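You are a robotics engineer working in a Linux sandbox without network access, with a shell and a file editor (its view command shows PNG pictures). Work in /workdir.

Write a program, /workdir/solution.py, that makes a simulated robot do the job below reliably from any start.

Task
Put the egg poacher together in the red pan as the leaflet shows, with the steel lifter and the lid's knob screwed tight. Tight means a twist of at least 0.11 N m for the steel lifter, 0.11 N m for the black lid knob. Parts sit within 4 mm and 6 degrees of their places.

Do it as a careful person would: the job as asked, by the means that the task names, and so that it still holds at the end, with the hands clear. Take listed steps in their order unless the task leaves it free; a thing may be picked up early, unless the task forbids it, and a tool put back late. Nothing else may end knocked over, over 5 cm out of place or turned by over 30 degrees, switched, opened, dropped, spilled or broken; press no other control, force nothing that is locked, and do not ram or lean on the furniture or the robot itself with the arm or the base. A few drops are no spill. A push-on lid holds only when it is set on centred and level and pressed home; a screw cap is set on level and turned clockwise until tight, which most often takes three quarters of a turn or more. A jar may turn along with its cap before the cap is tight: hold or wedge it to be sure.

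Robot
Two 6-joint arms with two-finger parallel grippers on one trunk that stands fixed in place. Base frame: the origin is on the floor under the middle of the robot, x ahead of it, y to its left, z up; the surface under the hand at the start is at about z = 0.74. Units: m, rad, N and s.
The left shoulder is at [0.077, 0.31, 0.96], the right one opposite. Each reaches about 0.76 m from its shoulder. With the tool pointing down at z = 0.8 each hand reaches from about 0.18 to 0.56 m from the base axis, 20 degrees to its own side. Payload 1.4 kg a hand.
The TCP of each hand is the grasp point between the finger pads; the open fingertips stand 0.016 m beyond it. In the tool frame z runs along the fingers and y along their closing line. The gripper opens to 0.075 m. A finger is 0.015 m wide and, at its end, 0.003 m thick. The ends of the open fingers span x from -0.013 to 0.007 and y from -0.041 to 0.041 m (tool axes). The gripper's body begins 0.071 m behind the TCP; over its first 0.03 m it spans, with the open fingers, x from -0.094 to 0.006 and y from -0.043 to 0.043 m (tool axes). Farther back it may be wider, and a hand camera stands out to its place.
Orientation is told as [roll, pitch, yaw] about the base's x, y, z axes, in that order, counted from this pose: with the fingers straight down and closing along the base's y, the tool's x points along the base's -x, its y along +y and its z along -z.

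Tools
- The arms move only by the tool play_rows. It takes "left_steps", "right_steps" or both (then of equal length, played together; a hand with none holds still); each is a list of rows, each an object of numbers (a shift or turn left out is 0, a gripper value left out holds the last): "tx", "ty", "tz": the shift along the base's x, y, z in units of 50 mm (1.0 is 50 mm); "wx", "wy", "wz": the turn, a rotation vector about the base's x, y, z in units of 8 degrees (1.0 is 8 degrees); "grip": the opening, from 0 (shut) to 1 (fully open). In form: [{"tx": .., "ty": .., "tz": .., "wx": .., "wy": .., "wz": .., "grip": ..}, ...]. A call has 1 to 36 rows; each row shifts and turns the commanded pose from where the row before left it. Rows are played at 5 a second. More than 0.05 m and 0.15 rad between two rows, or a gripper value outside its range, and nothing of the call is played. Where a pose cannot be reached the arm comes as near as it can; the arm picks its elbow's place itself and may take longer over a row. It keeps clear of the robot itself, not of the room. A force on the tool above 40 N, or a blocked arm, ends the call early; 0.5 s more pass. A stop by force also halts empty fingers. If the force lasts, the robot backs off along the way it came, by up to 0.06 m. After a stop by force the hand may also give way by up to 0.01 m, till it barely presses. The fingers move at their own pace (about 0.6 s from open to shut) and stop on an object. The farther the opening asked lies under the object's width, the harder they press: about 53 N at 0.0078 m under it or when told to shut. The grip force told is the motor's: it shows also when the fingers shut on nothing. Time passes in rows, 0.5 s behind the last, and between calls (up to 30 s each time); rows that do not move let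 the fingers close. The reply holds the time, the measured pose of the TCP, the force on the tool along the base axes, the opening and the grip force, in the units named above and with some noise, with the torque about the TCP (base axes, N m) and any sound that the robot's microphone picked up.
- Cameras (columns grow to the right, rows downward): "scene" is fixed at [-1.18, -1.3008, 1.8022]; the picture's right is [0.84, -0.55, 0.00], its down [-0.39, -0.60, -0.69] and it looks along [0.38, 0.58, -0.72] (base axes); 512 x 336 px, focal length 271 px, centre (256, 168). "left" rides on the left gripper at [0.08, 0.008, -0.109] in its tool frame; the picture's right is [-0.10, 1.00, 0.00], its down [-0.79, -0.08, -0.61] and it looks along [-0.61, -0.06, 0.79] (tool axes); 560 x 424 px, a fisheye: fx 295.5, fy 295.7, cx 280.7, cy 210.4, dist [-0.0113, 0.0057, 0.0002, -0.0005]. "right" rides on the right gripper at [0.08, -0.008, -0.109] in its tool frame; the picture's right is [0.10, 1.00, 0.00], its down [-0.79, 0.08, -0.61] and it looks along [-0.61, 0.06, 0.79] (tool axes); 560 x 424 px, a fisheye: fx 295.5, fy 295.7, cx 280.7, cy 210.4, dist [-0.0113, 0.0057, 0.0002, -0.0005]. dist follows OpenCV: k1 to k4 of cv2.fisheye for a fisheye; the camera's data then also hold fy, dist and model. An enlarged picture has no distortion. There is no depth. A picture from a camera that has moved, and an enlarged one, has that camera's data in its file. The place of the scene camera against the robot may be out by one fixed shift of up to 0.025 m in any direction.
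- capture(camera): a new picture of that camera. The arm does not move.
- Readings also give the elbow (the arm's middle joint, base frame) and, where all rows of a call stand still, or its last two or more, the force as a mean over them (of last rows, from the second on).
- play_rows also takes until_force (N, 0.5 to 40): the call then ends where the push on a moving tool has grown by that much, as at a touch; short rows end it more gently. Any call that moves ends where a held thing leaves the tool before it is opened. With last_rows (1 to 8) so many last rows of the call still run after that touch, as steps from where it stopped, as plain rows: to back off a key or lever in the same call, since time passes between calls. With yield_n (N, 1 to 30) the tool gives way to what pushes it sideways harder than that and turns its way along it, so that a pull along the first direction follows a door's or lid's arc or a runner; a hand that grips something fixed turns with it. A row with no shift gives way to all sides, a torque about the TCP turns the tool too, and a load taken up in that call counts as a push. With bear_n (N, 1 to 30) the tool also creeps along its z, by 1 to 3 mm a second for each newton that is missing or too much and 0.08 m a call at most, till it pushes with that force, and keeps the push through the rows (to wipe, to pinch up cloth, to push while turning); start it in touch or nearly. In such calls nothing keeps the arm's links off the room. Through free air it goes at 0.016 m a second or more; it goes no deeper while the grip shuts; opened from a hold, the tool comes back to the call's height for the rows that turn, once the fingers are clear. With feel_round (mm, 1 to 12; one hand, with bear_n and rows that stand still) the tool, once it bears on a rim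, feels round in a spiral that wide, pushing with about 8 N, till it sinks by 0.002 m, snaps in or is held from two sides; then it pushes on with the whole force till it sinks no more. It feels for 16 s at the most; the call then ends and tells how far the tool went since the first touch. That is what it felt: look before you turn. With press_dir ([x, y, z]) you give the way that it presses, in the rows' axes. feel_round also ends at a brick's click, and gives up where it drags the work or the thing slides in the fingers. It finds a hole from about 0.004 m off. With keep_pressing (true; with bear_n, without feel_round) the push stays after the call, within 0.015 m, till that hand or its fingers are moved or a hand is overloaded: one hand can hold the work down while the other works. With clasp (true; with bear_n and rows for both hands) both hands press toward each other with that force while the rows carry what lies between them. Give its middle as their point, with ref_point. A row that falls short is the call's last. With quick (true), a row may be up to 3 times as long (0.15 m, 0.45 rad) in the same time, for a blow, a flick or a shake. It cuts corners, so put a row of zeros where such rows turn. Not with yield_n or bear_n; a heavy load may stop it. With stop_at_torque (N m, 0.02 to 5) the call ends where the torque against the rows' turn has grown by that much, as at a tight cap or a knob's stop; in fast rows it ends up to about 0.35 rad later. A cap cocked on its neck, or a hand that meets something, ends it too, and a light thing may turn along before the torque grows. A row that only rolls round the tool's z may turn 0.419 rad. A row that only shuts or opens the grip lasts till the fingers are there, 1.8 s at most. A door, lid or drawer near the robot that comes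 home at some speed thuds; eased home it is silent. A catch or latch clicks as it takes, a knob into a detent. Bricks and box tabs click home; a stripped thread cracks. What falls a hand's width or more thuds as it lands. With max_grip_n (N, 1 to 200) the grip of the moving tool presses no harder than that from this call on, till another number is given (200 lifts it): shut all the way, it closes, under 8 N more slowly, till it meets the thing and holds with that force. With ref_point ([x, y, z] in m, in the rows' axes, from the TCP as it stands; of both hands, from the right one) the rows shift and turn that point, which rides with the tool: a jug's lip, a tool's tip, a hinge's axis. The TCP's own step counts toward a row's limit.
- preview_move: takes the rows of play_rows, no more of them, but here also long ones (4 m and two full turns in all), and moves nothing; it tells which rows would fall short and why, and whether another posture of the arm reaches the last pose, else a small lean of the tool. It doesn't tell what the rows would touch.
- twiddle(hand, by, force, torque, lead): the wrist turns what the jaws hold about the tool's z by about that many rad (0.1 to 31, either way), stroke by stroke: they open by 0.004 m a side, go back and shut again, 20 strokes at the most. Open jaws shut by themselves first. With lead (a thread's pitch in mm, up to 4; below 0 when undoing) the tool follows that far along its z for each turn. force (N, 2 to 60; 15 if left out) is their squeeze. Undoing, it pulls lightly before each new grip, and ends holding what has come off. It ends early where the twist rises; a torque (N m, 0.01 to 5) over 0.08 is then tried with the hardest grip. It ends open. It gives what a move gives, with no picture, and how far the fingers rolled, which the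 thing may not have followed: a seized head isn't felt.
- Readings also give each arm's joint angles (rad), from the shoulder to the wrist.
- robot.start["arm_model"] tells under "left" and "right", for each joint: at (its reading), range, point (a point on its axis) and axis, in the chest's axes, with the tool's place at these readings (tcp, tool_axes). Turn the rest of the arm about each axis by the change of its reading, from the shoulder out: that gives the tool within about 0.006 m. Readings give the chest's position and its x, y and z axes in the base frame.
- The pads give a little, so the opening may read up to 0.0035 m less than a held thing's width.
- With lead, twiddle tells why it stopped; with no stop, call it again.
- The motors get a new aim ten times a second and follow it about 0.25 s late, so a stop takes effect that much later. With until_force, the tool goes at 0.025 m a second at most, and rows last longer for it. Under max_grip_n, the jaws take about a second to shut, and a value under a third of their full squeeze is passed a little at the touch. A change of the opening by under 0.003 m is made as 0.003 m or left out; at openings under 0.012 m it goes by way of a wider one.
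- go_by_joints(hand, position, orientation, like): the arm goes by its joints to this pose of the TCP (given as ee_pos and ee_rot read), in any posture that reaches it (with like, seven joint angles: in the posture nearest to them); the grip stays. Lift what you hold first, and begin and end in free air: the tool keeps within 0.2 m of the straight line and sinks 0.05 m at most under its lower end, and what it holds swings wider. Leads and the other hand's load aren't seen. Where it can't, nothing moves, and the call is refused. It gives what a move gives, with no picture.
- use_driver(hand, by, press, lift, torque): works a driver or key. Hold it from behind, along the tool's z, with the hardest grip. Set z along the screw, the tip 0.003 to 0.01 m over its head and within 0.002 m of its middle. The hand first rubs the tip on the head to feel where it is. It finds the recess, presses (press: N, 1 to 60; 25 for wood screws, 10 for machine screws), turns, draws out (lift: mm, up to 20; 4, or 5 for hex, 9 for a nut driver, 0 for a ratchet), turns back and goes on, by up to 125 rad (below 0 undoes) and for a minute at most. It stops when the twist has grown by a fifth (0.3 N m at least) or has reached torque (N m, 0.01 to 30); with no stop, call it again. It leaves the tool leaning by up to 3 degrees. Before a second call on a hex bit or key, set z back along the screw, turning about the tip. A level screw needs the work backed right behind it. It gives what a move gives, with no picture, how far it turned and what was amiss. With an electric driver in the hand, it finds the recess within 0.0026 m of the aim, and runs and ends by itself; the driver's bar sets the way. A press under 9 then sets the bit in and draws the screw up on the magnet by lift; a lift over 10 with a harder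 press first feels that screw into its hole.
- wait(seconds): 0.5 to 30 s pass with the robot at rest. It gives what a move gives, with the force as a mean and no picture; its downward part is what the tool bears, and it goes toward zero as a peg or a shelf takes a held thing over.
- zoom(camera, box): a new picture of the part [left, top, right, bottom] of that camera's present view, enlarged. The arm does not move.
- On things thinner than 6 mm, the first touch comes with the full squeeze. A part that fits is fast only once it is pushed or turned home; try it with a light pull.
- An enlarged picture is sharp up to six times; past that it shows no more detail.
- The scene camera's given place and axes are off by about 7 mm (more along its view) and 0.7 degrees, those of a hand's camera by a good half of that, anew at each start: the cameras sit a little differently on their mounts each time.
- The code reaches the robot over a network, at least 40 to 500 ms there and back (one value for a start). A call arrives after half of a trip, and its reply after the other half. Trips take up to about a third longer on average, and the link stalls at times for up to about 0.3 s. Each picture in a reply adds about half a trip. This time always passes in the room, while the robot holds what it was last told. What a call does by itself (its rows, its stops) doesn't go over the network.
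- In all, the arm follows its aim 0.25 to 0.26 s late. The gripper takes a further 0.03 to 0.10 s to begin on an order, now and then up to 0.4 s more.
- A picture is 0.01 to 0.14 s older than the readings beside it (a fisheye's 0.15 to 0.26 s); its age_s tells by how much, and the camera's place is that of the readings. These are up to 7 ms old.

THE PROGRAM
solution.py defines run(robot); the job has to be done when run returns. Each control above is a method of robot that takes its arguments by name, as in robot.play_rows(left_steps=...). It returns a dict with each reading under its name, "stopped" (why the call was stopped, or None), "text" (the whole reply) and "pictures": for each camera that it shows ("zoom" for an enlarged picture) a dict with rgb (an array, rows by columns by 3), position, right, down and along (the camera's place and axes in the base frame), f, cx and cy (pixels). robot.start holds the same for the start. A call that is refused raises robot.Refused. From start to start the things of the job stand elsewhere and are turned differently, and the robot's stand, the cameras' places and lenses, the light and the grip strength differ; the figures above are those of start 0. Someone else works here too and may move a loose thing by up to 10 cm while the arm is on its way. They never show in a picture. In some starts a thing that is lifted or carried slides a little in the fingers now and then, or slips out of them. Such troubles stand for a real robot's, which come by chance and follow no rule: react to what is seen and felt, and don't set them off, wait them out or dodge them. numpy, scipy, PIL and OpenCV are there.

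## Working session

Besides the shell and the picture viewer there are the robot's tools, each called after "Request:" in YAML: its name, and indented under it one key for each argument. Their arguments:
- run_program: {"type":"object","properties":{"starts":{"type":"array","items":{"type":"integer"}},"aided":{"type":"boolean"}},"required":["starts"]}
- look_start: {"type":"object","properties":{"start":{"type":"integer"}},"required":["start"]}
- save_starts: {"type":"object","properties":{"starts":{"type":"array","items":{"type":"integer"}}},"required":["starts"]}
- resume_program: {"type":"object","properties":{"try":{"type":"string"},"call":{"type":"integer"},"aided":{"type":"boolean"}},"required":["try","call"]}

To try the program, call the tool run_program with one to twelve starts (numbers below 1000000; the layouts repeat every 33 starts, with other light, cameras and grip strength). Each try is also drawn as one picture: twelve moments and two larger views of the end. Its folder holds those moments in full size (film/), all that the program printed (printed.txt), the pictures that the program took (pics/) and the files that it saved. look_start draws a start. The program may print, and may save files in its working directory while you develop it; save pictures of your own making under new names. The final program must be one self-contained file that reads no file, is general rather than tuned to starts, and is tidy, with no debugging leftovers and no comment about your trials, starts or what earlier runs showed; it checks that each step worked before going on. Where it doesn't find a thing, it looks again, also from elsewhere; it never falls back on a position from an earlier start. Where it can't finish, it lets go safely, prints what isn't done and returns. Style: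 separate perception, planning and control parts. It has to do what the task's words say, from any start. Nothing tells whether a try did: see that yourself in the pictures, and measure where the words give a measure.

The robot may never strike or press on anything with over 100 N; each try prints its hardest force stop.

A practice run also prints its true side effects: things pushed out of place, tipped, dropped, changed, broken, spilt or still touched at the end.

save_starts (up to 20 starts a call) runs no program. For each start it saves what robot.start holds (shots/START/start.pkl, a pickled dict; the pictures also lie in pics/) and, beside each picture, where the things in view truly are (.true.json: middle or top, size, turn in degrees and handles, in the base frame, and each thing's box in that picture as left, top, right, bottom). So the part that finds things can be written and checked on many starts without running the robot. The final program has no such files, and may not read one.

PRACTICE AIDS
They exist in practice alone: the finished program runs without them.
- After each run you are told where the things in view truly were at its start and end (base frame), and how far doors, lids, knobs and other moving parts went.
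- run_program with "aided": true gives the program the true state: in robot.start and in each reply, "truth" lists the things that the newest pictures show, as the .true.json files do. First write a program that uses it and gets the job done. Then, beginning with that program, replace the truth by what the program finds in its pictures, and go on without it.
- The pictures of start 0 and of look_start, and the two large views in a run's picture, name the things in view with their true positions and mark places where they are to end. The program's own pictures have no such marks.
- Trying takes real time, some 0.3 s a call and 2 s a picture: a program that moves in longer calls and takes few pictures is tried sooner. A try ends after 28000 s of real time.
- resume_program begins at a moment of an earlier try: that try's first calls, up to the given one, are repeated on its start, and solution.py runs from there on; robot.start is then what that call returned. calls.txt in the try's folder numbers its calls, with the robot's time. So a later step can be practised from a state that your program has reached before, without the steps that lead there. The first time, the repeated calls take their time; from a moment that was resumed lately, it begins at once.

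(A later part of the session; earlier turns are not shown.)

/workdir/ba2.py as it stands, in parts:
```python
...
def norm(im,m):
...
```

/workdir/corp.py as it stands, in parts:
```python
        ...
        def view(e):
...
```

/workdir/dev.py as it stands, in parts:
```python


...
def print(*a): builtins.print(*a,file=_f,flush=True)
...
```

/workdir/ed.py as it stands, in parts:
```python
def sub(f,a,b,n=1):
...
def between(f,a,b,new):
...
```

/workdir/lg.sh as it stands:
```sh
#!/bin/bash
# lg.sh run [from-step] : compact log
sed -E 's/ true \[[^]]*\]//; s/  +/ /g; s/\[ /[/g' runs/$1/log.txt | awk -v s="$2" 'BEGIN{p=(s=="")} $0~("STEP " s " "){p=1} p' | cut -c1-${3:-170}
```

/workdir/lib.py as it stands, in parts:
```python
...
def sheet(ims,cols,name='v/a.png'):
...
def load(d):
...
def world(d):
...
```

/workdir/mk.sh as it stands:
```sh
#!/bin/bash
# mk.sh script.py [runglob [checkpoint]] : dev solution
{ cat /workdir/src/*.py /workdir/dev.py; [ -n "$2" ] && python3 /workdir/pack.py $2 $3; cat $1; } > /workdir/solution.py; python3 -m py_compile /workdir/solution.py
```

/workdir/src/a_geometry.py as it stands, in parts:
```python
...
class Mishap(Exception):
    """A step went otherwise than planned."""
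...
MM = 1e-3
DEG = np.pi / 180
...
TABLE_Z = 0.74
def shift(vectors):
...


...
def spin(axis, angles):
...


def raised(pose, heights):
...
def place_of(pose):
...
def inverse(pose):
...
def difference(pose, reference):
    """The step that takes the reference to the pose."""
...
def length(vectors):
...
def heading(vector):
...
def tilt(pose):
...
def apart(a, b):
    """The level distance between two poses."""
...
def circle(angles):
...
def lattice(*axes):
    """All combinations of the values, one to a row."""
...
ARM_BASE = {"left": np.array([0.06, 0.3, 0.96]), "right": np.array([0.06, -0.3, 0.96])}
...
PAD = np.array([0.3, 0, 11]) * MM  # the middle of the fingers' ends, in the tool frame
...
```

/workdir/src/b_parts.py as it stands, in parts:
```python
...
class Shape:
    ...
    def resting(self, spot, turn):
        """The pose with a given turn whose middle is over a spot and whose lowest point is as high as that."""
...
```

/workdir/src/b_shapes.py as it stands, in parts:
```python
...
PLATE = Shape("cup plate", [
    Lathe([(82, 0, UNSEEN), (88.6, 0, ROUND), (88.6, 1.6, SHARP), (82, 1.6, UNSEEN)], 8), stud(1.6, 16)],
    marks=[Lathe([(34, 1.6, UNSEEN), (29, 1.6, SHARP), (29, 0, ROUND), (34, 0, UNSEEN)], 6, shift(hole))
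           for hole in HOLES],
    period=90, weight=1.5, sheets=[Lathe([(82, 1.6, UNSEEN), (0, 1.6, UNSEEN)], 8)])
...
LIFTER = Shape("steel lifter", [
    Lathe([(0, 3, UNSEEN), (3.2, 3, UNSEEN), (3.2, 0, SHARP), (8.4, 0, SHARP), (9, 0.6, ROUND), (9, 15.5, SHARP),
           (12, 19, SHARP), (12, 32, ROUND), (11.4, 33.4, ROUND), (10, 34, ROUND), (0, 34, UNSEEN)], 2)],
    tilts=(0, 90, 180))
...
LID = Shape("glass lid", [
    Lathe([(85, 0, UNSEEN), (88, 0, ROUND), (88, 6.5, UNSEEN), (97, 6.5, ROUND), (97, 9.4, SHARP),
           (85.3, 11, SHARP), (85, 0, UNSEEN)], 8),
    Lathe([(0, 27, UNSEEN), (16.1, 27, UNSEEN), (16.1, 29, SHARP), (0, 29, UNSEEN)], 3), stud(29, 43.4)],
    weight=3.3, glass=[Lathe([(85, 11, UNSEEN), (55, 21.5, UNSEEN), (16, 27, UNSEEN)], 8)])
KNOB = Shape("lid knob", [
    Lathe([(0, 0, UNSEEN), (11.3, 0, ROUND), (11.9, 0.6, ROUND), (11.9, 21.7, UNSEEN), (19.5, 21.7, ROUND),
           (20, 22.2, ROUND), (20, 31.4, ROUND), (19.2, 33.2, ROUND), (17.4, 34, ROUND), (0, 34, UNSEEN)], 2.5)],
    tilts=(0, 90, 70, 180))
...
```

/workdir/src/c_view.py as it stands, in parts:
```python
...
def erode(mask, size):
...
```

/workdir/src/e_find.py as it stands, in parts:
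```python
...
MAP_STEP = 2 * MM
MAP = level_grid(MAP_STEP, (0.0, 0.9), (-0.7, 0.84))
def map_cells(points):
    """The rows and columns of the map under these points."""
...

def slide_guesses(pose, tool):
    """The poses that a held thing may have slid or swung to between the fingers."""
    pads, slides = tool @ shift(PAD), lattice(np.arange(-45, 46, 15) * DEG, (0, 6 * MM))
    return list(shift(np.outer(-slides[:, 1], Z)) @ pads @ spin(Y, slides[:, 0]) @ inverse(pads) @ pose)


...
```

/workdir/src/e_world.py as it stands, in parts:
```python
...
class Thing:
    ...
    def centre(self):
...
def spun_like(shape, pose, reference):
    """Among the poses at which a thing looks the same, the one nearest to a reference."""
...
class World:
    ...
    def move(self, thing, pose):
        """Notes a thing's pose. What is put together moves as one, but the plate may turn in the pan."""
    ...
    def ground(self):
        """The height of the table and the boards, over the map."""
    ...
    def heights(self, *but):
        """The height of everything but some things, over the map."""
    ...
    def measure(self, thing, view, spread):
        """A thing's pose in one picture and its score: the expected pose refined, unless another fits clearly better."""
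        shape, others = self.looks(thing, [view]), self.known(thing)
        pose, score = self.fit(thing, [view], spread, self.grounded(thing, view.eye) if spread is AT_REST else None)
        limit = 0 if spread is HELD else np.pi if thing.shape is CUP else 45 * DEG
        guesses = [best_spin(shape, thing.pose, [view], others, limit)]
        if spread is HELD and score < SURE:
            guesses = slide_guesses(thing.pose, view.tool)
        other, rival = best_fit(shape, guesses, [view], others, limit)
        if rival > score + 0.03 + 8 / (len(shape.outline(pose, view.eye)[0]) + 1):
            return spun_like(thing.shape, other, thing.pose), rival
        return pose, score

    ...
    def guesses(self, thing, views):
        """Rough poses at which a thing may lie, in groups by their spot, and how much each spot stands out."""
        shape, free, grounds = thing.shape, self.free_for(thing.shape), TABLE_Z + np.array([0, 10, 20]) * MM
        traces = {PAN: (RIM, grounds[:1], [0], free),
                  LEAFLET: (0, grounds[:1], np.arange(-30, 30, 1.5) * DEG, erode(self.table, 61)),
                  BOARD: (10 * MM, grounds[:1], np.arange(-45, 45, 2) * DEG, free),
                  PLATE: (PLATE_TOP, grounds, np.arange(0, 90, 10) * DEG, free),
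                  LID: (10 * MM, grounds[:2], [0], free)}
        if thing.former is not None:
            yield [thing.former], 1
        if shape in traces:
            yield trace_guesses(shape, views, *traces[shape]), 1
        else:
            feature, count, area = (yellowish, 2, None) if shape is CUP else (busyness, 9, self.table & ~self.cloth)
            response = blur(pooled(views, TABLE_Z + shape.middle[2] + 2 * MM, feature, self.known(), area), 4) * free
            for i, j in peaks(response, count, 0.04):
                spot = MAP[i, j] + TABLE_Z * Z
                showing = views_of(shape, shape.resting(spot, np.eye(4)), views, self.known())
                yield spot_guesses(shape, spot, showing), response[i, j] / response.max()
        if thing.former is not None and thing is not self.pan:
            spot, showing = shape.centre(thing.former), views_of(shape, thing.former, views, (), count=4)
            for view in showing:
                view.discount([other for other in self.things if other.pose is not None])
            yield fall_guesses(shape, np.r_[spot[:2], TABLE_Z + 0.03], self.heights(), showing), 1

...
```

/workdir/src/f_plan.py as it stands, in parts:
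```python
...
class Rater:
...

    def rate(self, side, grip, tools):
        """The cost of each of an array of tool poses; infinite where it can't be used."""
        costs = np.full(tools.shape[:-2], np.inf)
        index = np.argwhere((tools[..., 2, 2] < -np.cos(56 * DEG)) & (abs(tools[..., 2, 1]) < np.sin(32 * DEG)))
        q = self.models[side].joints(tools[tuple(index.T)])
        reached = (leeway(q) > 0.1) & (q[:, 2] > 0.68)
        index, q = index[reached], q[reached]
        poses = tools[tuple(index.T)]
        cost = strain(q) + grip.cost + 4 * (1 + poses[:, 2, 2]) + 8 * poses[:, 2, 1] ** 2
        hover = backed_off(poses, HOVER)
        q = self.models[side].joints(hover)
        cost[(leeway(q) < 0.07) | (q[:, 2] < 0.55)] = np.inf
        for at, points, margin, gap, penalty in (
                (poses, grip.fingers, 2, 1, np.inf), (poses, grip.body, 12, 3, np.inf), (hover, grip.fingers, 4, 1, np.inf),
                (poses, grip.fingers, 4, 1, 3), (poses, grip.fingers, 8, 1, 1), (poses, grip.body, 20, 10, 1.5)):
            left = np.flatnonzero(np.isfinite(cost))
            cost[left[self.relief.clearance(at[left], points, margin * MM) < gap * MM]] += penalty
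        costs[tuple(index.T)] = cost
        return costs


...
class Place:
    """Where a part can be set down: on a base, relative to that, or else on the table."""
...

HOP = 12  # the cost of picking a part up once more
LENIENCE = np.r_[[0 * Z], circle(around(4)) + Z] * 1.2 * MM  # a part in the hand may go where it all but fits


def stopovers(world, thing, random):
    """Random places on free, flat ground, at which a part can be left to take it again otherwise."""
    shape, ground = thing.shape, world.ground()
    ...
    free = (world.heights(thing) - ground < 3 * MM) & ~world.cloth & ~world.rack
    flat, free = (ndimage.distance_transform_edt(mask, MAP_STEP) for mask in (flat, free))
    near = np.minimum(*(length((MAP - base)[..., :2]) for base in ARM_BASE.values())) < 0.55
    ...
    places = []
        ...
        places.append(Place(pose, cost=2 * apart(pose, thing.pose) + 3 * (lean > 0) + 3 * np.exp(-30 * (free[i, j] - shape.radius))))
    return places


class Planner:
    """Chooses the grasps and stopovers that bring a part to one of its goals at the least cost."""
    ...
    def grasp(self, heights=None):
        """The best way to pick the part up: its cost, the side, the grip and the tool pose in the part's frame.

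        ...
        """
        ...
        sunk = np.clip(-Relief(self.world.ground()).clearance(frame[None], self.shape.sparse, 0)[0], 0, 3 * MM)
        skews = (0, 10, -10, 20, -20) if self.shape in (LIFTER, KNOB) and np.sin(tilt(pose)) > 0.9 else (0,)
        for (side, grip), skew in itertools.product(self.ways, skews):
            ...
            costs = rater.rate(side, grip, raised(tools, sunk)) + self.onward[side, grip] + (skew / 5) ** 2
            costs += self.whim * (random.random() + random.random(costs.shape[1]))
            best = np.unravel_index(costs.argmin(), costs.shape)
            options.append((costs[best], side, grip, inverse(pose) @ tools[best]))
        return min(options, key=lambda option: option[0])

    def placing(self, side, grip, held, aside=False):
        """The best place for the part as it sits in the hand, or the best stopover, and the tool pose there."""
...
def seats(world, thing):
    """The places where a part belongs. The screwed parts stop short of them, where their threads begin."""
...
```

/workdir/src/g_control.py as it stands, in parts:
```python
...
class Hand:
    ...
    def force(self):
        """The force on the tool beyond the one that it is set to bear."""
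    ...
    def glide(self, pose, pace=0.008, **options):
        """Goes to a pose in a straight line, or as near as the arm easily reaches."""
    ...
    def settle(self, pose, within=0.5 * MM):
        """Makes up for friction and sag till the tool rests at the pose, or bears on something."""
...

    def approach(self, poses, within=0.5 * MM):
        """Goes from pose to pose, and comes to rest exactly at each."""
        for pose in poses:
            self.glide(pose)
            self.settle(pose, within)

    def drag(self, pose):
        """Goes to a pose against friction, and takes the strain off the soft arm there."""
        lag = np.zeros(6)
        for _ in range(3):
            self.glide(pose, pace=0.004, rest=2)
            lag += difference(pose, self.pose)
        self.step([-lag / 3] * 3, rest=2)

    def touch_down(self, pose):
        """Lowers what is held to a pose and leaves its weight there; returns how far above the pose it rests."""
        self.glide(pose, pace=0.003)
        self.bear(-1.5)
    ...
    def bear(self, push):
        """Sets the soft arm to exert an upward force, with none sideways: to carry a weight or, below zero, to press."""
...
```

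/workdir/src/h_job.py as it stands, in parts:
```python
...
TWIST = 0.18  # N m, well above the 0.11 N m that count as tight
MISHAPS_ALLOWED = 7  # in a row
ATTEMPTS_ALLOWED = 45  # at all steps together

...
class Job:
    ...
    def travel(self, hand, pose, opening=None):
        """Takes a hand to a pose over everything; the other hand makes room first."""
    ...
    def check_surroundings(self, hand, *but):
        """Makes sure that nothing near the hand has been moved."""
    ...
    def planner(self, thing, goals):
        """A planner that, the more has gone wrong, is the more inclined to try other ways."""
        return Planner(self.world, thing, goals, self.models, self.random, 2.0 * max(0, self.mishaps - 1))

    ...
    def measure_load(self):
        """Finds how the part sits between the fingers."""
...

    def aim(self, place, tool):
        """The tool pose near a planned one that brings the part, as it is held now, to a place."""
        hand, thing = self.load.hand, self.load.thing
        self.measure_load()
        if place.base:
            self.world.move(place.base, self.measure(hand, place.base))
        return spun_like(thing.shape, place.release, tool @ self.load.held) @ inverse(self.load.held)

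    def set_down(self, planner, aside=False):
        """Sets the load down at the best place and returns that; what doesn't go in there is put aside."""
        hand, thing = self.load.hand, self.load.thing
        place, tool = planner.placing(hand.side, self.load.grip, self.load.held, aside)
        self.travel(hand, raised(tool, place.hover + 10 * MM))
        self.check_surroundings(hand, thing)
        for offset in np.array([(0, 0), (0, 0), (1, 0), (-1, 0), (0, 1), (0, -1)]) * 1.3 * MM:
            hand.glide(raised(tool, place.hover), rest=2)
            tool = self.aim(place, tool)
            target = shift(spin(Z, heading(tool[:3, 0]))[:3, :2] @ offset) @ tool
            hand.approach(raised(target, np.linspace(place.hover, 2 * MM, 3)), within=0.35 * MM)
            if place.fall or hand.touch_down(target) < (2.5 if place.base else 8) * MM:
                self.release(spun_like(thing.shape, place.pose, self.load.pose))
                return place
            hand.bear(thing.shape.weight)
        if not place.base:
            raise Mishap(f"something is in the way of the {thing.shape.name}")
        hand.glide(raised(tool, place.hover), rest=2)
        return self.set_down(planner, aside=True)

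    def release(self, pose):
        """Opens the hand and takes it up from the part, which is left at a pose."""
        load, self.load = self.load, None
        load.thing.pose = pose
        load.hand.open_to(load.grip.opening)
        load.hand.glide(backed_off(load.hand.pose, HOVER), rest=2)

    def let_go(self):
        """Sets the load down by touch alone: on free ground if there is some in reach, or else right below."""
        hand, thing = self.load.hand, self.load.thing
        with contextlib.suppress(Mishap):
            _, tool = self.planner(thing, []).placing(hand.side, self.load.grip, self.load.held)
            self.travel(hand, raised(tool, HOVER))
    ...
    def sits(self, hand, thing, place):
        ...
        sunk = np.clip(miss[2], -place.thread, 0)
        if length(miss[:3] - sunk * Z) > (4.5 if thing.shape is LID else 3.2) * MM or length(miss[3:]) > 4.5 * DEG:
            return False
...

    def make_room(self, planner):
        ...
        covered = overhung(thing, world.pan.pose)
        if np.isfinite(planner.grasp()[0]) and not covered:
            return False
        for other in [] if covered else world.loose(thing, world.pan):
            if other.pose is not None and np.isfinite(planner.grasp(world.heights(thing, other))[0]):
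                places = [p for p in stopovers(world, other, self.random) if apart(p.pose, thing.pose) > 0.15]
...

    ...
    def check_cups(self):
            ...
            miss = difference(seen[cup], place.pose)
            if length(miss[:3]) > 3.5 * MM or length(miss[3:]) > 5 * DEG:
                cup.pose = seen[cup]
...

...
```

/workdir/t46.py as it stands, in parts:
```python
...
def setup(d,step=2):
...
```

```bash
cd /workdir && export OMP_NUM_THREADS=1 OPENBLAS_NUM_THREADS=1; cat > /tmp/e1.py <<'E'
from ed import *
sub('f_plan','''    def rate(self, side, grip, tools):
        """The cost of each of an array of tool poses; infinite where it can't be used."""''','''    def rate(self, side, grip, tools, graze=np.inf):
        """The cost of each of an array of tool poses; infinite where it can't be used.

        graze is the cost of fingers that come so close to something that they may touch it.
        """''')
between('f_plan','''        for at, points, margin, gap, penalty in (
''','''            left = np.flatnonzero''','''        for at, points, margin, gap, penalty in (
                (poses, grip.fingers, 2, 1, graze), (poses, grip.fingers, 0, -1, np.inf),
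                (poses, grip.body, 12, 3, graze), (poses, grip.body, 6, 1, np.inf), (hover, grip.fingers, 4, 1, np.inf),
                (poses, grip.fingers, 4, 1, 3), (poses, grip.fingers, 8, 1, 1), (poses, grip.body, 20, 10, 1.5)):
''')
between('f_plan','''        skews = (0, 10''','''            costs += self.whim''','''        lying = self.shape in (LIFTER, KNOB) and np.sin(tilt(pose)) > 0.9
        changes = lattice((0, 10, -10, 20, -20), (0, 4.5, -4.5)) if lying else [(0, 0)]
        for (side, grip), (skew, offset) in itertools.product(self.ways, changes):
            pads = shift(place_of(frame @ grip.poses @ shift(PAD)))
            tools = pads @ spin(Z, skew * DEG) @ inverse(pads) @ frame @ grip.poses
            tools = shift(offset * MM * np.cross(Z, tools[..., :3, 1]) + sunk * Z) @ tools
            costs = rater.rate(side, grip, tools, GRAZE) + self.onward[side, grip] + (skew / 5) ** 2 + 3 * abs(offset)
''')
sub('f_plan','''inverse(pose) @ tools[best]))''','''inverse(pose) @ raised(tools[best], -sunk)))''')
sub('f_plan','''HOP = 12  # the cost of picking a part up once more
''','''HOP = 12  # the cost of picking a part up once more
GRAZE = 100  # the cost of a grasp at which the hand may touch something else
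''')
E
cat ed.py; PYTHONPATH=. python3 /tmp/e1.py; sed -n '/^class Rater/,/^# ---- From where/p' src/f_plan.py | tail -22;  python3 t46.py 033_start27 033_start22 033_start25
```

```text
def sub(f,a,b,n=1):
    p='/workdir/'+f; s=open(p).read()
    assert s.count(a)>=1, (f,a)
    assert n==0 or s.count(a)==n, (f,a,s.count(a))
    open(p,'w').write(s.replace(a,b))
def between(f,a,b,new):
    p='/workdir/'+f; s=open(p).read(); i=s.index(a); j=s.index(b,i) if b else len(s)
    open(p,'w').write(s[:i]+new+s[j:])
    def rate(self, side, grip, tools):
        """The cost of each of an array of tool poses; infinite where it can't be used."""
        costs = np.full(tools.shape[:-2], np.inf)
        index = np.argwhere((tools[..., 2, 2] < -np.cos(56 * DEG)) & (abs(tools[..., 2, 1]) < np.sin(32 * DEG)))
        q = self.models[side].joints(tools[tuple(index.T)])
        reached = (leeway(q) > 0.1) & (q[:, 2] > 0.68)
        index, q = index[reached], q[reached]
        poses = tools[tuple(index.T)]
        cost = strain(q) + grip.cost + 4 * (1 + poses[:, 2, 2]) + 8 * poses[:, 2, 1] ** 2
        hover = backed_off(poses, HOVER)
        q = self.models[side].joints(hover)
        cost[(leeway(q) < 0.07) | (q[:, 2] < 0.55)] = np.inf
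        for at, points, margin, gap, penalty in (
                (poses, grip.fingers, 2, 1, np.inf), (poses, grip.body, 12, 3, np.inf), (hover, grip.fingers, 4, 1, np.inf),
                (poses, grip.fingers, 4, 1, 3), (poses, grip.fingers, 8, 1, 1), (poses, grip.body, 20, 10, 1.5)):
            left = np.flatnonzero(np.isfinite(cost))
            cost[left[self.relief.clearance(at[left], points, margin * MM) < gap * MM]] += penalty
        costs[tuple(index.T)] = cost
        return costs


# ---- From where a part lies to where it belongs --------------------------------------
033_start27 {'board': [47, 7], 'lid knob': [7, 2], 'leaflet': [8, 8], 'rack': [14, 0], 'pan': [26, 14], 'cloth': [4, 1], 'cup': [33, 1], 'glass lid': [11, 1]} 30
[('leaflet', [0.71, 0.37], -132), ('board', [0.65, -0.14], 125), ('lid knob', [0.49, -0.01], -75), ('leaflet', [0.66, 0.25], -159), ('board', [0.6, 0.59], 151), ('leaflet', [0.66, 0.03], -115), ('board', [0.63, 0.01], -175), ('leaflet', [0.67, 0.32], -103), ('leaflet', [0.66, 0.27], -119), ('lid knob', [0.56, -0.03], 98), ('leaflet', [0.67, -0.08], -44), ('board', [0.62, 0.58], 159), ('leaflet', [0.66, 0.05], -59), ('leaflet', [0.71, 0.37], -148), ('board', [0.59, 0.59], 174), ('board', [0.61, 0.26], -9), ('board', [0.64, 0.53], 89), ('glass lid', [0.58, -0.09], -163), ('cup', [0.31, -0.24], -62)]
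033_start22 {'board': [53, 3], 'pan': [14, 9], 'leaflet': [14, 9], 'cup': [32, 8], 'cloth': [7, 6], 'glass lid': [9, 0], 'lid knob': [6, 4], 'rack': [15, 0]} 27
[('leaflet', [0.59, 0.22], -75), ('leaflet', [0.57, -0.01], -106), ('cup', [0.32, 0.21], -150), ('lid knob', [0.27, 0.01], 119), ('leaflet', [0.56, -0.06], -75), ('cup', [0.22, 0.31], -104), ('cup', [0.32, 0.21], -106), ('cup', [0.34, 0.14], -1), ('leaflet', [0.57, 0.06], -77), ('lid knob', [0.21, 0.02], -167), ('lid knob', [0.28, 0.0], 145), ('cup', [0.31, 0.17], -17), ('board', [0.22, -0.34], -114), ('leaflet', [0.66, -0.18], -62), ('lid knob', [0.21, -0.03], -2), ('cup', [0.21, -0.29], -33), ('leaflet', [0.69, -0.18], -41), ('leaflet', [0.65, 0.28], 176), ('leaflet', [0.57, 0.09], -128), ('board', [0.55, -0.36], 90), ('leaflet', [0.57, -0.05], -99), ('cup', [0.36, -0.15], -95), ('cup', [0.22, 0.33], -105), ('board', [0.36, 0.13], -68)]
033_start25 {'board': [60, 0], 'glass lid': [8, 0], 'leaflet': [12, 6], 'cup': [26, 4], 'rack': [19, 2], 'pan': [19, 14], 'lid knob': [3, 0], 'cloth': [3, 2]} 30
[('leaflet', [0.65, 0.24], -166), ('rack', [0.56, 0.45], 163), ('cup', [0.32, -0.01], 157), ('cup', [0.31, 0.0], 162), ('leaflet', [0.62, 0.07], -165), ('leaflet', [0.63, -0.06], -79), ('cup', [0.29, 0.01], 170), ('rack', [0.55, 0.46], 144), ('leaflet', [0.63, -0.0], -101), ('leaflet', [0.63, -0.0], -115), ('leaflet', [0.63, 0.15], -97), ('cup', [0.3, 0.01], -162)]Traceback (most recent call last):
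  File "/tmp/e1.py", line 2, in <module>
    sub('f_plan','''    def rate(self, side, grip, tools):
    ~~~^^^^^^^^^^^^^^^^^^^^^^^^^^^^^^^^^^^^^^^^^^^^^^^^^^^
            """The cost of each of an array of tool poses; infinite where it can't be used."""''','''    def rate(self, side, grip, tools, graze=np.inf):
            ^^^^^^^^^^^^^^^^^^^^^^^^^^^^^^^^^^^^^^^^^^^^^^^^^^^^^^^^^^^^^^^^^^^^^^^^^^^^^^^^^^^^^^^^^^^^^^^^^^^^^^^^^^^^^^^^^^^^^^^^^^^^^^^^^^^^^^^^^^^^^
    ...<2 lines>...
            graze is the cost of fingers that come so close to something that they may touch it.
            ^^^^^^^^^^^^^^^^^^^^^^^^^^^^^^^^^^^^^^^^^^^^^^^^^^^^^^^^^^^^^^^^^^^^^^^^^^^^^^^^^^^^
            """''')
            ^^^^^^^
  File "/workdir/ed.py", line 2, in sub
    p='/workdir/'+f; s=open(p).read()
                       ~~~~^^^
FileNotFoundError: [Errno 2] No such file or directory: '/workdir/f_plan'
```

```bash
cd /workdir && export OMP_NUM_THREADS=1 OPENBLAS_NUM_THREADS=1; sed -i "s#p='/workdir/'+f;#p='/workdir/'+(f if '.' in f else 'src/'+f+'.py');#" ed.py; PYTHONPATH=. python3 /tmp/e1.py;  python3 t46.py 033_start27 033_start22 033_start25
```

```text
033_start27 {'board': [47, 1], 'lid knob': [7, 0], 'leaflet': [8, 6], 'rack': [14, 0], 'pan': [26, 9], 'cloth': [4, 1], 'cup': [33, 1], 'glass lid': [11, 0]} 52
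[('leaflet', [0.71, 0.37], -132), ('leaflet', [0.66, 0.03], -115), ('board', [0.63, 0.01], -175), ('leaflet', [0.67, 0.32], -103), ('leaflet', [0.67, -0.08], -44), ('leaflet', [0.66, 0.05], -59), ('leaflet', [0.71, 0.37], -148), ('cup', [0.31, -0.24], -62)]
033_start22 {'board': [53, 0], 'pan': [14, 4], 'leaflet': [14, 5], 'cup': [32, 2], 'cloth': [7, 6], 'glass lid': [9, 0], 'lid knob': [6, 2], 'rack': [15, 0]} 45
[('leaflet', [0.57, -0.01], -106), ('lid knob', [0.27, 0.01], 119), ('leaflet', [0.66, -0.18], -62), ('lid knob', [0.21, -0.03], -2), ('cup', [0.21, -0.29], -33), ('leaflet', [0.69, -0.18], -41), ('leaflet', [0.65, 0.28], 176), ('leaflet', [0.57, -0.05], -99), ('cup', [0.22, 0.33], -105)]
033_start25 {'board': [60, 0], 'glass lid': [8, 0], 'leaflet': [12, 5], 'cup': [26, 0], 'rack': [19, 0], 'pan': [19, 7], 'lid knob': [3, 0], 'cloth': [3, 1]} 50
[('leaflet', [0.62, 0.07], -165), ('leaflet', [0.63, -0.06], -79), ('leaflet', [0.63, -0.0], -101), ('leaflet', [0.63, -0.0], -115), ('leaflet', [0.63, 0.15], -97)]
```

```bash
cd /workdir && grep -n "#17[2-9] " runs/033_start23/log.txt | cut -c1-200; grep -n "#14[7-9] \|#15[0-4] " runs/033_start24/log.txt | cut -c1-200; python3 - <<'E'
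from lib import *
for d,ids in (('033_start23',(172,174,176,178)),('033_start24',(147,149,151,153,176))):
    L=pickle.load(open('runs/'+d+'/log.pkl','rb'))
    for i in ids:
        t=L[i]['truth']; k=t['black lid knob'][0]; l=t['glass lid'][0]
        pk=L[i]['items'][0][1]; pl=L[i+1]['items'][0][1]
        print(d,i,'true',(k['centre']-l['centre'])/MM,round(k['tilt'],1),'fit',(place_of(pk)-place_of(pl))/MM, (KNOB.centre(pk)-LID.centre(pl))/MM)
E
grep -n "def truth" -A14 dev.py
```

```text
224:    #172 held lid knob s0.78  moved [-0.4 -0.4 -0.3 -0.1  0.  -0. ] y89.3 t0.3 true [0.483, 0.038, 0.865] y-26 t0 err [-7.5  3.3  0.7]
225:    #173 fit glass lid s0.78  moved [-0.1  2.6  0.9  0.1 -0.2  0. ] y0.4 t0.2 true [0.485, 0.04, 0.824] y-44 t0 err [-7.5  3.4 -0. ]
228:    #174 held lid knob s0.77  moved [-0.7 -0.1  0.5 -0.9  0.9 -0. ] y89.1 t0.9 true [0.488, 0.044, 0.864] y-26 t1 err [-7.7  1.1 -0.9]
229:    #175 fit glass lid s0.79  moved [-0.  -1.6 -1.6 -0.1  0.2  0. ] y0.4 t0.2 true [0.485, 0.041, 0.824] y-44 t0 err [-7.4  0.9 -1.6]
232:    #176 held lid knob s0.77  moved [-0.1 -0.8 -0.3 -1.1  1.2  0. ] y89.2 t1.0 true [0.489, 0.044, 0.864] y-26 t1 err [-8.1  0.6 -2.3]
233:    #177 fit glass lid s0.78  moved [-0.2 -1.  -1.3 -0.3  0.3 -0. ] y0.4 t0.4 true [0.485, 0.041, 0.824] y-44 t0 err [-7.5 -0.  -2.9]
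236:    #178 held lid knob s0.79  moved [-0.7 -0.6  0.3 -1.7  1.8 -0. ] y89.1 t1.7 true [0.489, 0.044, 0.864] y-26 t1 err [-8.8 -0.5 -4. ]
237:    #179 fit glass lid s0.76  moved [-1.4 -1.4 -1.6 -0.7  0.8  0. ] y0.4 t1.1 true [0.486, 0.041, 0.824] y-44 t0 err [-9.7 -1.3 -4.5]
223:    #147 held lid knob s0.79  moved [ 0.  -0.2  0.3  0.2 -0.   0. ] y37.4 t0.3 true [0.534, 0.044, 0.868] y39 t0 err [-0.1 -5.8  1.3]
224:    #148 fit glass lid s0.76  moved [-2.   2.6  0.3 -0.1  0.2 -0. ] y-2.6 t0.2 true [0.531, 0.048, 0.824] y-53 t0 err [ 0.1 -5.6  0.5]
227:    #149 held lid knob s0.79  moved [-0.3 -0.2 -0.4 -1.   1.4 -0. ] y37.2 t1.1 true [0.534, 0.051, 0.864] y39 t1 err [-0.5 -6.7 -1.6]
228:    #150 fit glass lid s0.76  moved [-0.  -1.5 -2.6 -0.4  0.5 -0. ] y-2.6 t0.6 true [0.532, 0.048, 0.824] y-53 t0 err [-0.8 -7.  -2. ]
231:    #151 held lid knob s0.78  moved [-1.  -0.9  0.1 -1.5  1.9  0. ] y37.2 t1.4 true [0.534, 0.051, 0.864] y39 t1 err [-0.6 -7.5 -2.8]
232:    #152 fit glass lid s0.76  moved [-0.6 -1.  -1.2 -0.5  0.6 -0. ] y-2.6 t0.7 true [0.532, 0.048, 0.824] y-53 t0 err [-1.3 -8.  -3.3]
235:    #153 held lid knob s0.80  moved [-0.9 -0.7  0.4 -2.1  2.6 -0. ] y37.3 t2.8 true [0.534, 0.051, 0.864] y39 t1 err [-1.6 -9.8 -4.5]
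236:    #154 fit glass lid s0.75  moved [-1.3 -2.2 -1.6 -0.8  0.9  0. ] y-2.6 t1.2 true [0.531, 0.048, 0.824] y-53 t0 err [ -1.4 -10.1  -4.9]
12:def truth(reply):
13-    t=reply.get('truth',[]); t=t['things'] if isinstance(t,dict) else t
14-    o={}
15-    for x in t: o.setdefault(x['name'],[]).append(x)
16-    return o
17-def show(h,tag='',pose=None):
18-    print(tag,'t',h.reply['time'],place_of(h.pose).round(4).tolist(),'' if pose is None else difference(h.pose,pose)/U6,'F',h.reading('ft_force'),'M',h.reading('moment'),h.opening,h.reading('grip_force'),h.reply['stopped'])
19-def unpack(s): return pickle.loads(zlib.decompress(base64.b64decode(s)))Traceback (most recent call last):
  File "<stdin>", line 7, in <module>
TypeError: unsupported operand type(s) for -: 'list' and 'list'
```

```bash
cd /workdir && export OMP_NUM_THREADS=1 OPENBLAS_NUM_THREADS=1; cat > t47.py <<'E'
from t46 import *
ims=[]
for d in sys.argv[1:]:
    W,models=setup(d); rng=np.random.default_rng(1); th=W.lifter
    H=W.heights(); im=cv2.applyColorMap(np.uint8(np.clip((H-TABLE_Z)/0.07*200+30,0,255)),cv2.COLORMAP_BONE); im[~W.table]//=3; im[W.table&~erode(W.table,3)]=(0,255,0)
    P=Planner(W,th,seats(W,th),models,rng)
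    for p,r in zip(P.places[1:],P.rest[1:]):
        i,j=map_cells(place_of(p.pose)); cv2.circle(im,(int(j),int(i)),2,(0,0,255) if tilt(p.pose)>1 else (255,255,0),-1)
    ims.append(np.ascontiguousarray(im[::-1,::-1]))
sheet(ims,2)
E
python3 t47.py 033_start22 033_start27 033_start25 033_start26
```

```text
(no output)
```

View /workdir/v/a.png

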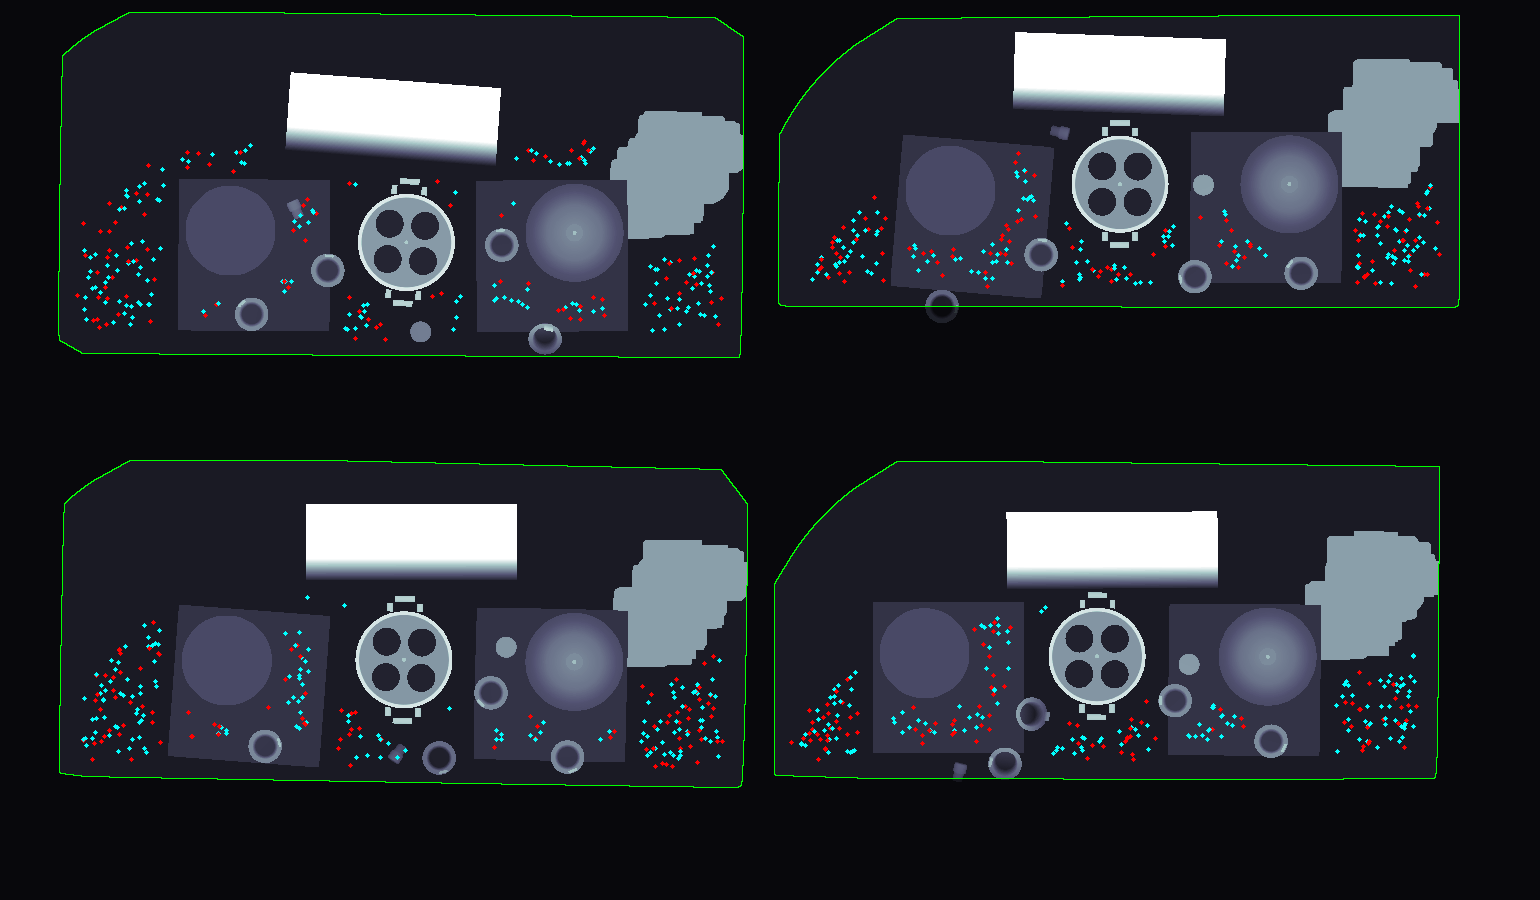

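```bash
cd /workdir && export OMP_NUM_THREADS=1 OPENBLAS_NUM_THREADS=1; cat > /tmp/e2.py <<'E'
from ed import *
between('f_plan','''    flat, free = (ndimage.distance''','''    return places


class Planner''','''    flat, free, inside = (ndimage.distance_transform_edt(mask, MAP_STEP) for mask in (flat, free, world.table))
    near = np.minimum(*(length((MAP - base)[..., :2]) for base in ARM_BASE.values())) < 0.55
    cells = np.argwhere((flat > 0.7 * shape.radius + 15 * MM) & (free > shape.radius + 15 * MM) & near)
    places = []
    for i, j in random.permutation(cells)[:{PLATE: 60, LID: 120}.get(shape, 300)]:
        lean = 0 if random.random() < 0.55 or len(shape.tilts) == 1 else shape.tilts[1]
        pose = shape.resting(MAP[i, j] + ground[i, j] * Z, spin(Z, random.uniform(0, 2 * np.pi)) @ spin(Y, lean))
        risk = 3 * (lean > 0) + 3 * np.exp((shape.radius - free[i, j]) / 0.033) + 8 * np.exp(-inside[i, j] / 0.06)
        places.append(Place(pose, cost=2 * apart(pose, thing.pose) + risk))
''')
sub('e_find','np.arange(-45, 46, 15) * DEG, (0, 6 * MM))','np.arange(-6, 7) * (7.5 if shape.large else 15) * DEG, (0, 6 * MM))')
sub('e_find','def slide_guesses(pose, tool):','def slide_guesses(shape, pose, tool):')
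sub('e_world','slide_guesses(thing.pose, view.tool)','slide_guesses(thing.shape, thing.pose, view.tool)')
sub('e_world','TABLE_Z + 0.03], self.heights(), showing)','TABLE_Z + 0.03], self.heights(self.leaflet), showing)')
between('g_control','    def approach(','    def drag(','''    def approach(self, poses, within=0.5 * MM):
        """Goes from pose to pose, and comes to rest exactly at each; False if something holds it up."""
        for pose in poses:
            self.glide(pose)
            self.settle(pose, within)
            if self.pose[2, 3] - pose[2, 3] > 4 * MM and self.force[2] > 4.5:
                return False
        return True

    def withdraw(self, pose):
        """Goes up to a pose from where it presses on something, though the soft arm has to unbend first."""
        for _ in range(4):
            self.glide(pose, rest=2)
            if pose[2, 3] - self.pose[2, 3] < 4 * MM:
                break

''')
between('h_job','    def aim(self','    def release(','''    def aim(self, place, tool):
        """The tool pose near a planned one that brings the part, as it is held now, to a place."""
        hand, thing = self.load.hand, self.load.thing
        self.measure_load()
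        if place.base:
            self.world.move(place.base, self.measure(hand, place.base))
        return spun_like(thing.shape, place.release, tool @ self.load.held) @ inverse(self.load.held)

    def carry_over(self, planner, aside):
        """Carries the load over the best place for it; returns that and the tool pose there.

        If the load has slid in the fingers on the way, the plan is made anew.
        """
        hand, thing = self.load.hand, self.load.thing
        for _ in range(4):
            place, planned = planner.placing(hand.side, self.load.grip, self.load.held, aside)
            self.travel(hand, raised(planned, place.hover + 10 * MM))
            self.check_surroundings(hand, thing)
            tool = self.aim(place, planned)
            change = difference(tool, planned)
            if length(change[:3]) < 15 * MM and length(change[3:]) < 7 * DEG:
                return place, tool
        raise Mishap(f"the {thing.shape.name} keeps sliding in the fingers")

    def set_down(self, planner, aside=False):
        """Sets the load down at the best place and returns that; what doesn't go in there is put aside."""
        hand, thing = self.load.hand, self.load.thing
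        for offset in np.array([(0, 0), (0, 0), (1, 0), (-1, 0), (0, 1), (0, -1)]) * 1.3 * MM:
            place, tool = self.carry_over(planner, aside)
            if place.base:
                hand.approach([raised(tool, place.hover)], within=0.35 * MM)
                tool = self.aim(place, tool)
            target = shift(spin(Z, heading(tool[:3, 0]))[:3, :2] @ offset) @ tool
            if hand.approach(raised(target, np.linspace(place.hover, 2 * MM, 3)), within=0.35 * MM):
                if place.fall or abs(hand.touch_down(target)) < (2.5 if place.base else 8) * MM:
                    self.release(spun_like(thing.shape, place.pose, self.load.pose))
                    return place
            hand.bear(thing.shape.weight)
            hand.withdraw(raised(tool, place.hover + 10 * MM))
            if not place.base:
                raise Mishap(f"something is in the way of the {thing.shape.name}")
        return self.set_down(planner, aside=True)

''')
sub('h_job','MISHAPS_ALLOWED = 7 ','MISHAPS_ALLOWED = 10 ')
sub('h_job','ATTEMPTS_ALLOWED = 45 ','ATTEMPTS_ALLOWED = 60 ')
sub('h_job','2.0 * max(0, self.mishaps - 1))','np.clip(2.0 * self.mishaps - 2, 0, 8))')
E
PYTHONPATH=. python3 /tmp/e2.py; ./lg.sh 033_start26 11 | grep -v refit | head -70 | cut -c1-150
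```

```text
[796 1361s] STEP 11 put a cup in m0 cpu 219 mem 545
[796 1361s] PICK cup [0.273, 0.37, 0.766] y77 t18 cost 19.7
 #203 fit cup s0.81 moved [0. 0. 0. 0. -0. -0.] y77.3 t18.4 y78 t18 err [5. -1.2 -0. ]
 #204 refind cup s0.80 [0.274, 0.371, 0.768] y77 t18 y78 t18 err [5. -1.2 -0. ]
 #205 fit cup s0.86 moved [-0.4 0.4 -0.7 0.4 0.1 0.6] y77.9 t18.3 y78 t18 err [4.6 -1. -0.7]
 approached [-0.2 -0.3 0.1 0.4 -0.2 -0.1] F [0. 0.1 0.1]
 #206 held cup s0.85 moved [0.4 -0.6 0.3 0.9 0. -0.7] y77.3 t17.8 y76 t18 err [4.6 -1.4 -0.1]
 picked left grip0 pitch -10 w 0.0151 F [0.2 0.1 -0.2] q [0.8 0.1 2.46 0.52 0.3 -0.54]
 placing stop [0.378, 0.386, 0.75] tilt 0 q [0.26 0.84 1.42 1.08 -0.02 0.05]
[818 1395s] STOPPED stopped in row 15 (left hand): the held thing left the tool; the commanded pose is now the measured one
Mishap: stopped in row 15 (left hand): the held thing left the tool; the commanded pose is now the measured one.
[818 1395s] STEP 12 put a cup in m1 cpu 222 mem 545
 search cup s0.96 [0.396, 0.397, 0.77] y1 t1 0 cpu 230
[864 1472s] PICK cup [0.396, 0.397, 0.77] y1 t1 cost 5.6
 watch pan 0.78
 #231 fit cup s0.82 moved [-0. -0. 0. -0. -0. -0.] y1.0 t1.4 y2 t0 err [2.9 -4.7 -0.3]
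 #232 refind cup s0.82 [0.394, 0.395, 0.773] y1 t1 y2 t0 err [2.9 -4.7 -0.3]
 #233 fit cup s0.86 moved [0.5 1.1 -0.4 0.3 1.2 0.3] y1.3 t0.2 y2 t0 err [3.9 -3.7 -0.7]
 approached [-0.1 0.1 0.3 0.1 0.1 -0.4] F [-0.1 0.1 0.1]
 #234 held cup s0.85 moved [-0.3 -0.4 -0.2 -0.2 0.4 0. ] y1.4 t1.0 y2 t1 err [3.6 -4. -0.4]
 picked left grip0 pitch 35 w 0.0154 F [-0.7 0.4 -0.6] q [0.32 0.21 2.31 0.04 0.16 0.25]
 placing goal [0.522, 0.151, 0.754] tilt 0 q [-0.27 0.72 1.64 0.23 0.27 0.43]
[878 1501s] STOPPED stopped in row 9 (left hand): the held thing left the tool; the commanded pose is now the measured one
Mishap: stopped in row 9 (left hand): the held thing left the tool; the commanded pose is now the measured one.
[878 1501s] STEP 13 put a cup in m2 cpu 235 mem 545
 search cup s0.93 [0.47, 0.313, 0.765] y44 t19 0 cpu 242
 #258 fit steel lifter s0.76 moved [-0.8 0.9 -0.5 -0. -0.1 -0. ] y0.8 t0.1 y69 t0 err [3. -5.3 0.1]
 approached [0.2 -0.1 -0.5 0. 0.1 -0.2] F [-0.5 0.5 0. ]
 DRAGGED [0.2 -0.9 -0. -0.3 -0. -0.3] F [-1.5 0.4 0.3]
 #259 fit steel lifter s0.75 moved [-0.1 -0.5 0.4 -0. -0. 0. ] y0.8 t0.0 y68 t0 err [2.9 -4.7 0.5]
[994 1701s] STEP 14 put a cup in m0 cpu 250 mem 545
[994 1701s] PICK cup [0.47, 0.314, 0.765] y43 t19 cost 19.5
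 #284 fit cup s0.81 moved [0. -0. -0. -0. -0. 0.] y43.9 t19.8 y44 t19 err [3.5 -2.4 -0.9]
 #285 refind cup s0.81 [0.469, 0.314, 0.767] y44 t20 y44 t19 err [3.5 -2.4 -0.9]
 #286 fit cup s0.81 moved [0. -0.4 -0.2 -0.2 -0.4 -0.4] y43.6 t19.7 y44 t19 err [3.4 -2.8 -1. ]
 approached [0.3 -0.2 -0.3 0. -0.2 -0.2] F [-1.3 -0.3 -1. ]
 #287 held cup s0.83 moved [0.8 0.7 -0. -0.3 0.5 -0.2] y43.8 t19.1 y44 t19 err [3.9 -3.5 -0.3]
 picked left grip0 pitch -4 w 0.0154 F [0.1 -0.5 0.3] q [0.01 0.92 1.1 1.2 -0.29 -0.8 ]
 placing stop [0.306, 0.09, 0.74] tilt 0 q [-0.67 0.72 1.64 0.86 0. -0.12]
 #289 held cup s0.85 moved [-0.8 1.1 0.2 0.1 -0.1 -0.3] y-31.7 t0.3 y-31 t1 err [0.2 -4.1 -1. ]
 approached [-1.6 1.4 -1.4 0.1 0.1 0. ] F [0.7 0.3 -0.4]
 down -0.6 [0.3 -0.4 0.4 -0.1 -0.1 0. ] F [-0.4 0.3 0.3]
[1044 1768s] PICK cup [0.306, 0.09, 0.763] y-31 t0 cost 5.7
 watch pan 0.8
 #291 fit cup s0.79 moved [-0. -0. -0. -0. 0. -0.] y-31.8 t1.1 y-31 t0 err [0.8 -2.7 0.1]
 #292 refind cup s0.79 [0.306, 0.09, 0.763] y-32 t1 y-31 t0 err [0.8 -2.7 0.1]
 #293 fit cup s0.84 moved [0.3 -0.3 -0.8 0.9 0.9 0.2] y-31.7 t0.1 y-31 t0 err [1.4 -3.4 -0.6]
 approached [-0.1 0.1 -0.8 0.1 -0. 0.2] F [0.1 -0.2 -0.4]
 #294 held cup s0.81 moved [0. 0.4 0.1 -0. 0.2 -0.1] y-31.8 t0.3 y-32 t0 err [0.8 -4.2 -1. ]
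 picked left grip0 pitch 35 w 0.0154 F [-0.3 0.2 -1.1] q [-0.73 0.16 2.43 -0.04 -0.11 -0.14]
 placing goal [0.552, 0.145, 0.754] tilt 0 q [-0.26 0.83 1.44 0.33 0.27 0.43]
 #296 held cup s0.86 moved [-0.5 0.4 -0.2 0. -0.1 -0. ] y-44.9 t0.2 y-45 t0 err [1.9 -4.7 0. ]
 #297 fit cup plate s0.82 moved [-1.7 1.9 0.6 -0.4 -0.2 -0.6] y-0.3 t0.5 y-90 t0 err [1.4 -4. -0.3]
 approached [0.8 -0.2 1.6 -0. -0.2 -0. ] F [-1.6 -0.2 -0.2]
 down 0.8 [0.2 -0.6 1.1 -0.1 -0.1 -0.1] F [-0.1 -0.8 0.6]
 #298 fit cup plate s0.82 moved [0.3 -0.6 0.4 -0.4 -0. -0.1] y-0.4 t0.4 y-90 t0 err [1.7 -4.6 0. ]
 #299 fit cup s0.80 moved [0.8 -0.8 1. -0.2 -0.1 -0.5] y-45.8 t0.3 y-45 t0 err [1.4 -5.4 0.1]
 MISFIT cup [0.6 -0.2 0.6 -0.2 -0.1 -0.4]
[1100 1836s] STEP 15 check the cups m0 cpu 260 mem 545
 look_at pan left [0.44, 0.233, 0.982] q [-0.16 0.28 1.5 1.03 0.11 0.35]
 #301 fit pan s0.82 moved [0.7 1.3 0.3 0.1 -0.3 0. ] y-1.0 t0.3 y-91 t0 err [3.1 -3.4 0.1]
 #302 fit cup plate s0.85 moved [0.8 -0.1 -0.6 0. -0.3 0.7] y0.3 t0.4 y-90 t0 err [3. -3.5 -0.2]
 #303 fit cup s0.82 moved [-0. 0.6 0.1 -0.2 -0.1 -1.1] y-135.8 t0.2 y-135 t0 err [3.7 -3.5 -0.7]
 #304 fit cup s0.82 moved [0.4 -0.1 0. -0.1 -0.2 -1.8] y43.5 t0.3 y43 t0 err [3.7 -3.9 -0.8]
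 #305 fit cup s0.87 moved [0.1 -0.4 0.1 -0.1 -0.2 -0.4] y134.9 t0.2 y135 t0 err [3.5 -3.6 -0.7]
 #306 fit cup s0.81 moved [0.4 -0.3 0.3 -0. -0.1 -1. ] y-45.7 t0.1 y-45 t0 err [3.1 -4. -0.5]
[1106 1841s] STEP 16 put the lid on m0 cpu 265 mem 545
[1106 1841s] PICK glass lid [0.485, -0.157, 0.772] y-0 t0 cost 2.4
 #309 fit glass lid s0.75 moved [-0. 0. 0. 0. -0. -0.] y0.0 t0.3 y-90 t0 err [-1. -4.8 0.3]
 #310 refind glass lid s0.75 [0.484, -0.156, 0.773] y0 t0 y-90 t0 err [-1. -4.8 0.3]
```

```bash
cd /workdir && for r in runs/03[0-3]_*; do ./lg.sh $(basename $r) | grep "MISFIT cup \["; done | sed 's/.*\[//; s/\]//' | python3 -c "
import sys,numpy as np
a=np.array([[float(x) for x in l.split()] for l in sys.stdin]); print(len(a)); print(np.sort(np.linalg.norm(a[:,3:],axis=1)).round(1)[-15:]); print(np.sort(np.linalg.norm(a[:,:3],axis=1)).round(1)[-15:])"
cat > /tmp/e3.py <<'E'
from ed import *
sub('h_job','''        if np.isfinite(planner.grasp()[0]) and not covered:
            return False
''','''        if planner.grasp()[0] < (np.inf if self.mishaps < 2 else GRAZE) and not covered:
            return False
''')
sub('h_job','np.isfinite(planner.grasp(world.heights(thing, other))[0]):','planner.grasp(world.heights(thing, other))[0] < GRAZE:')
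sub('h_job','length(miss[3:]) > 4.5 * DEG','length(miss[3:]) > 3.8 * DEG')
sub('h_job','length(miss[3:]) > 5 * DEG','length(miss[3:]) > 4.5 * DEG')
E
PYTHONPATH=. python3 /tmp/e3.py; ./mk.sh e/full.py 033_start27 4; cat pack.py
```

```text
72
[1.2 1.2 1.2 1.3 1.3 1.4 1.4 1.5 1.6 1.6 1.7 1.7 1.9 2.8 2.9]
[1.6 1.6 1.6 1.7 1.8 1.8 2.  2.  2.1 2.1 2.1 2.1 2.3 2.5 2.5]
import pickle,zlib,base64,sys,glob
d=glob.glob('runs/'+sys.argv[1])[0]
L=pickle.load(open(d+'/log.pkl','rb')); S=[e['state'] for e in L if e['tag']=='state' and e['state']['step']==int(sys.argv[2])][0]
print('STATE=unpack(%r)'%base64.b64encode(zlib.compress(pickle.dumps(S))).decode()); print(d,'call',S['call'],file=sys.stderr)runs/033_start27 call 168
```

Request:
resume_program:
  try: "033_start27"
  call: 168
  aided: true

```text
start 27: the program ran to its end; ended at 2172 s after 1128 calls; force stops 0; side effects: none; picture: runs/034_start27/film.png
truly, at the start (base frame, m): red poacher pan middle [0.534, 0.14, 0.774], turned -90.0 degrees; cup plate middle [0.521, 0.479, 0.767], turned -95.0 degrees; poaching cup middle [0.393, 0.297, 0.773], turned -6.0 degrees; poaching cup middle [0.289, 0.495, 0.763], turned -101.0 degrees; poaching cup middle [0.35, -0.012, 0.773], turned 100.0 degrees; poaching cup middle [0.357, -0.225, 0.773], turned 175.0 degrees; glass lid middle [0.535, -0.201, 0.773], turned -90.0 degrees; steel lifter middle [0.638, 0.259, 0.752], turned -180.0 degrees; black lid knob middle [0.535, -0.028, 0.767], turned -68.0 degrees; grey draining board middle [0.469, 0.435, 0.749], turned -95.0 degrees; cream draining board middle [0.489, -0.155, 0.745], turned -90.0 degrees
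truly, at the end (base frame, m): red poacher pan middle [0.519, 0.118, 0.774], turned -90.0 degrees; cup plate middle [0.518, 0.117, 0.788], turned -91.0 degrees; poaching cup middle [0.552, 0.082, 0.778], turned -45.0 degrees; poaching cup middle [0.482, 0.154, 0.778], turned 135.0 degrees; poaching cup middle [0.481, 0.082, 0.778], turned -138.0 degrees; poaching cup middle [0.553, 0.153, 0.778], turned 42.0 degrees; glass lid middle [0.518, 0.118, 0.824], turned -84.0 degrees; steel lifter middle [0.518, 0.117, 0.799], turned 69.0 degrees; black lid knob middle [0.518, 0.118, 0.848], turned -48.0 degrees; grey draining board middle [0.469, 0.435, 0.749], turned -95.0 degrees; cream draining board middle [0.489, -0.155, 0.745], turned -90.0 degrees
```

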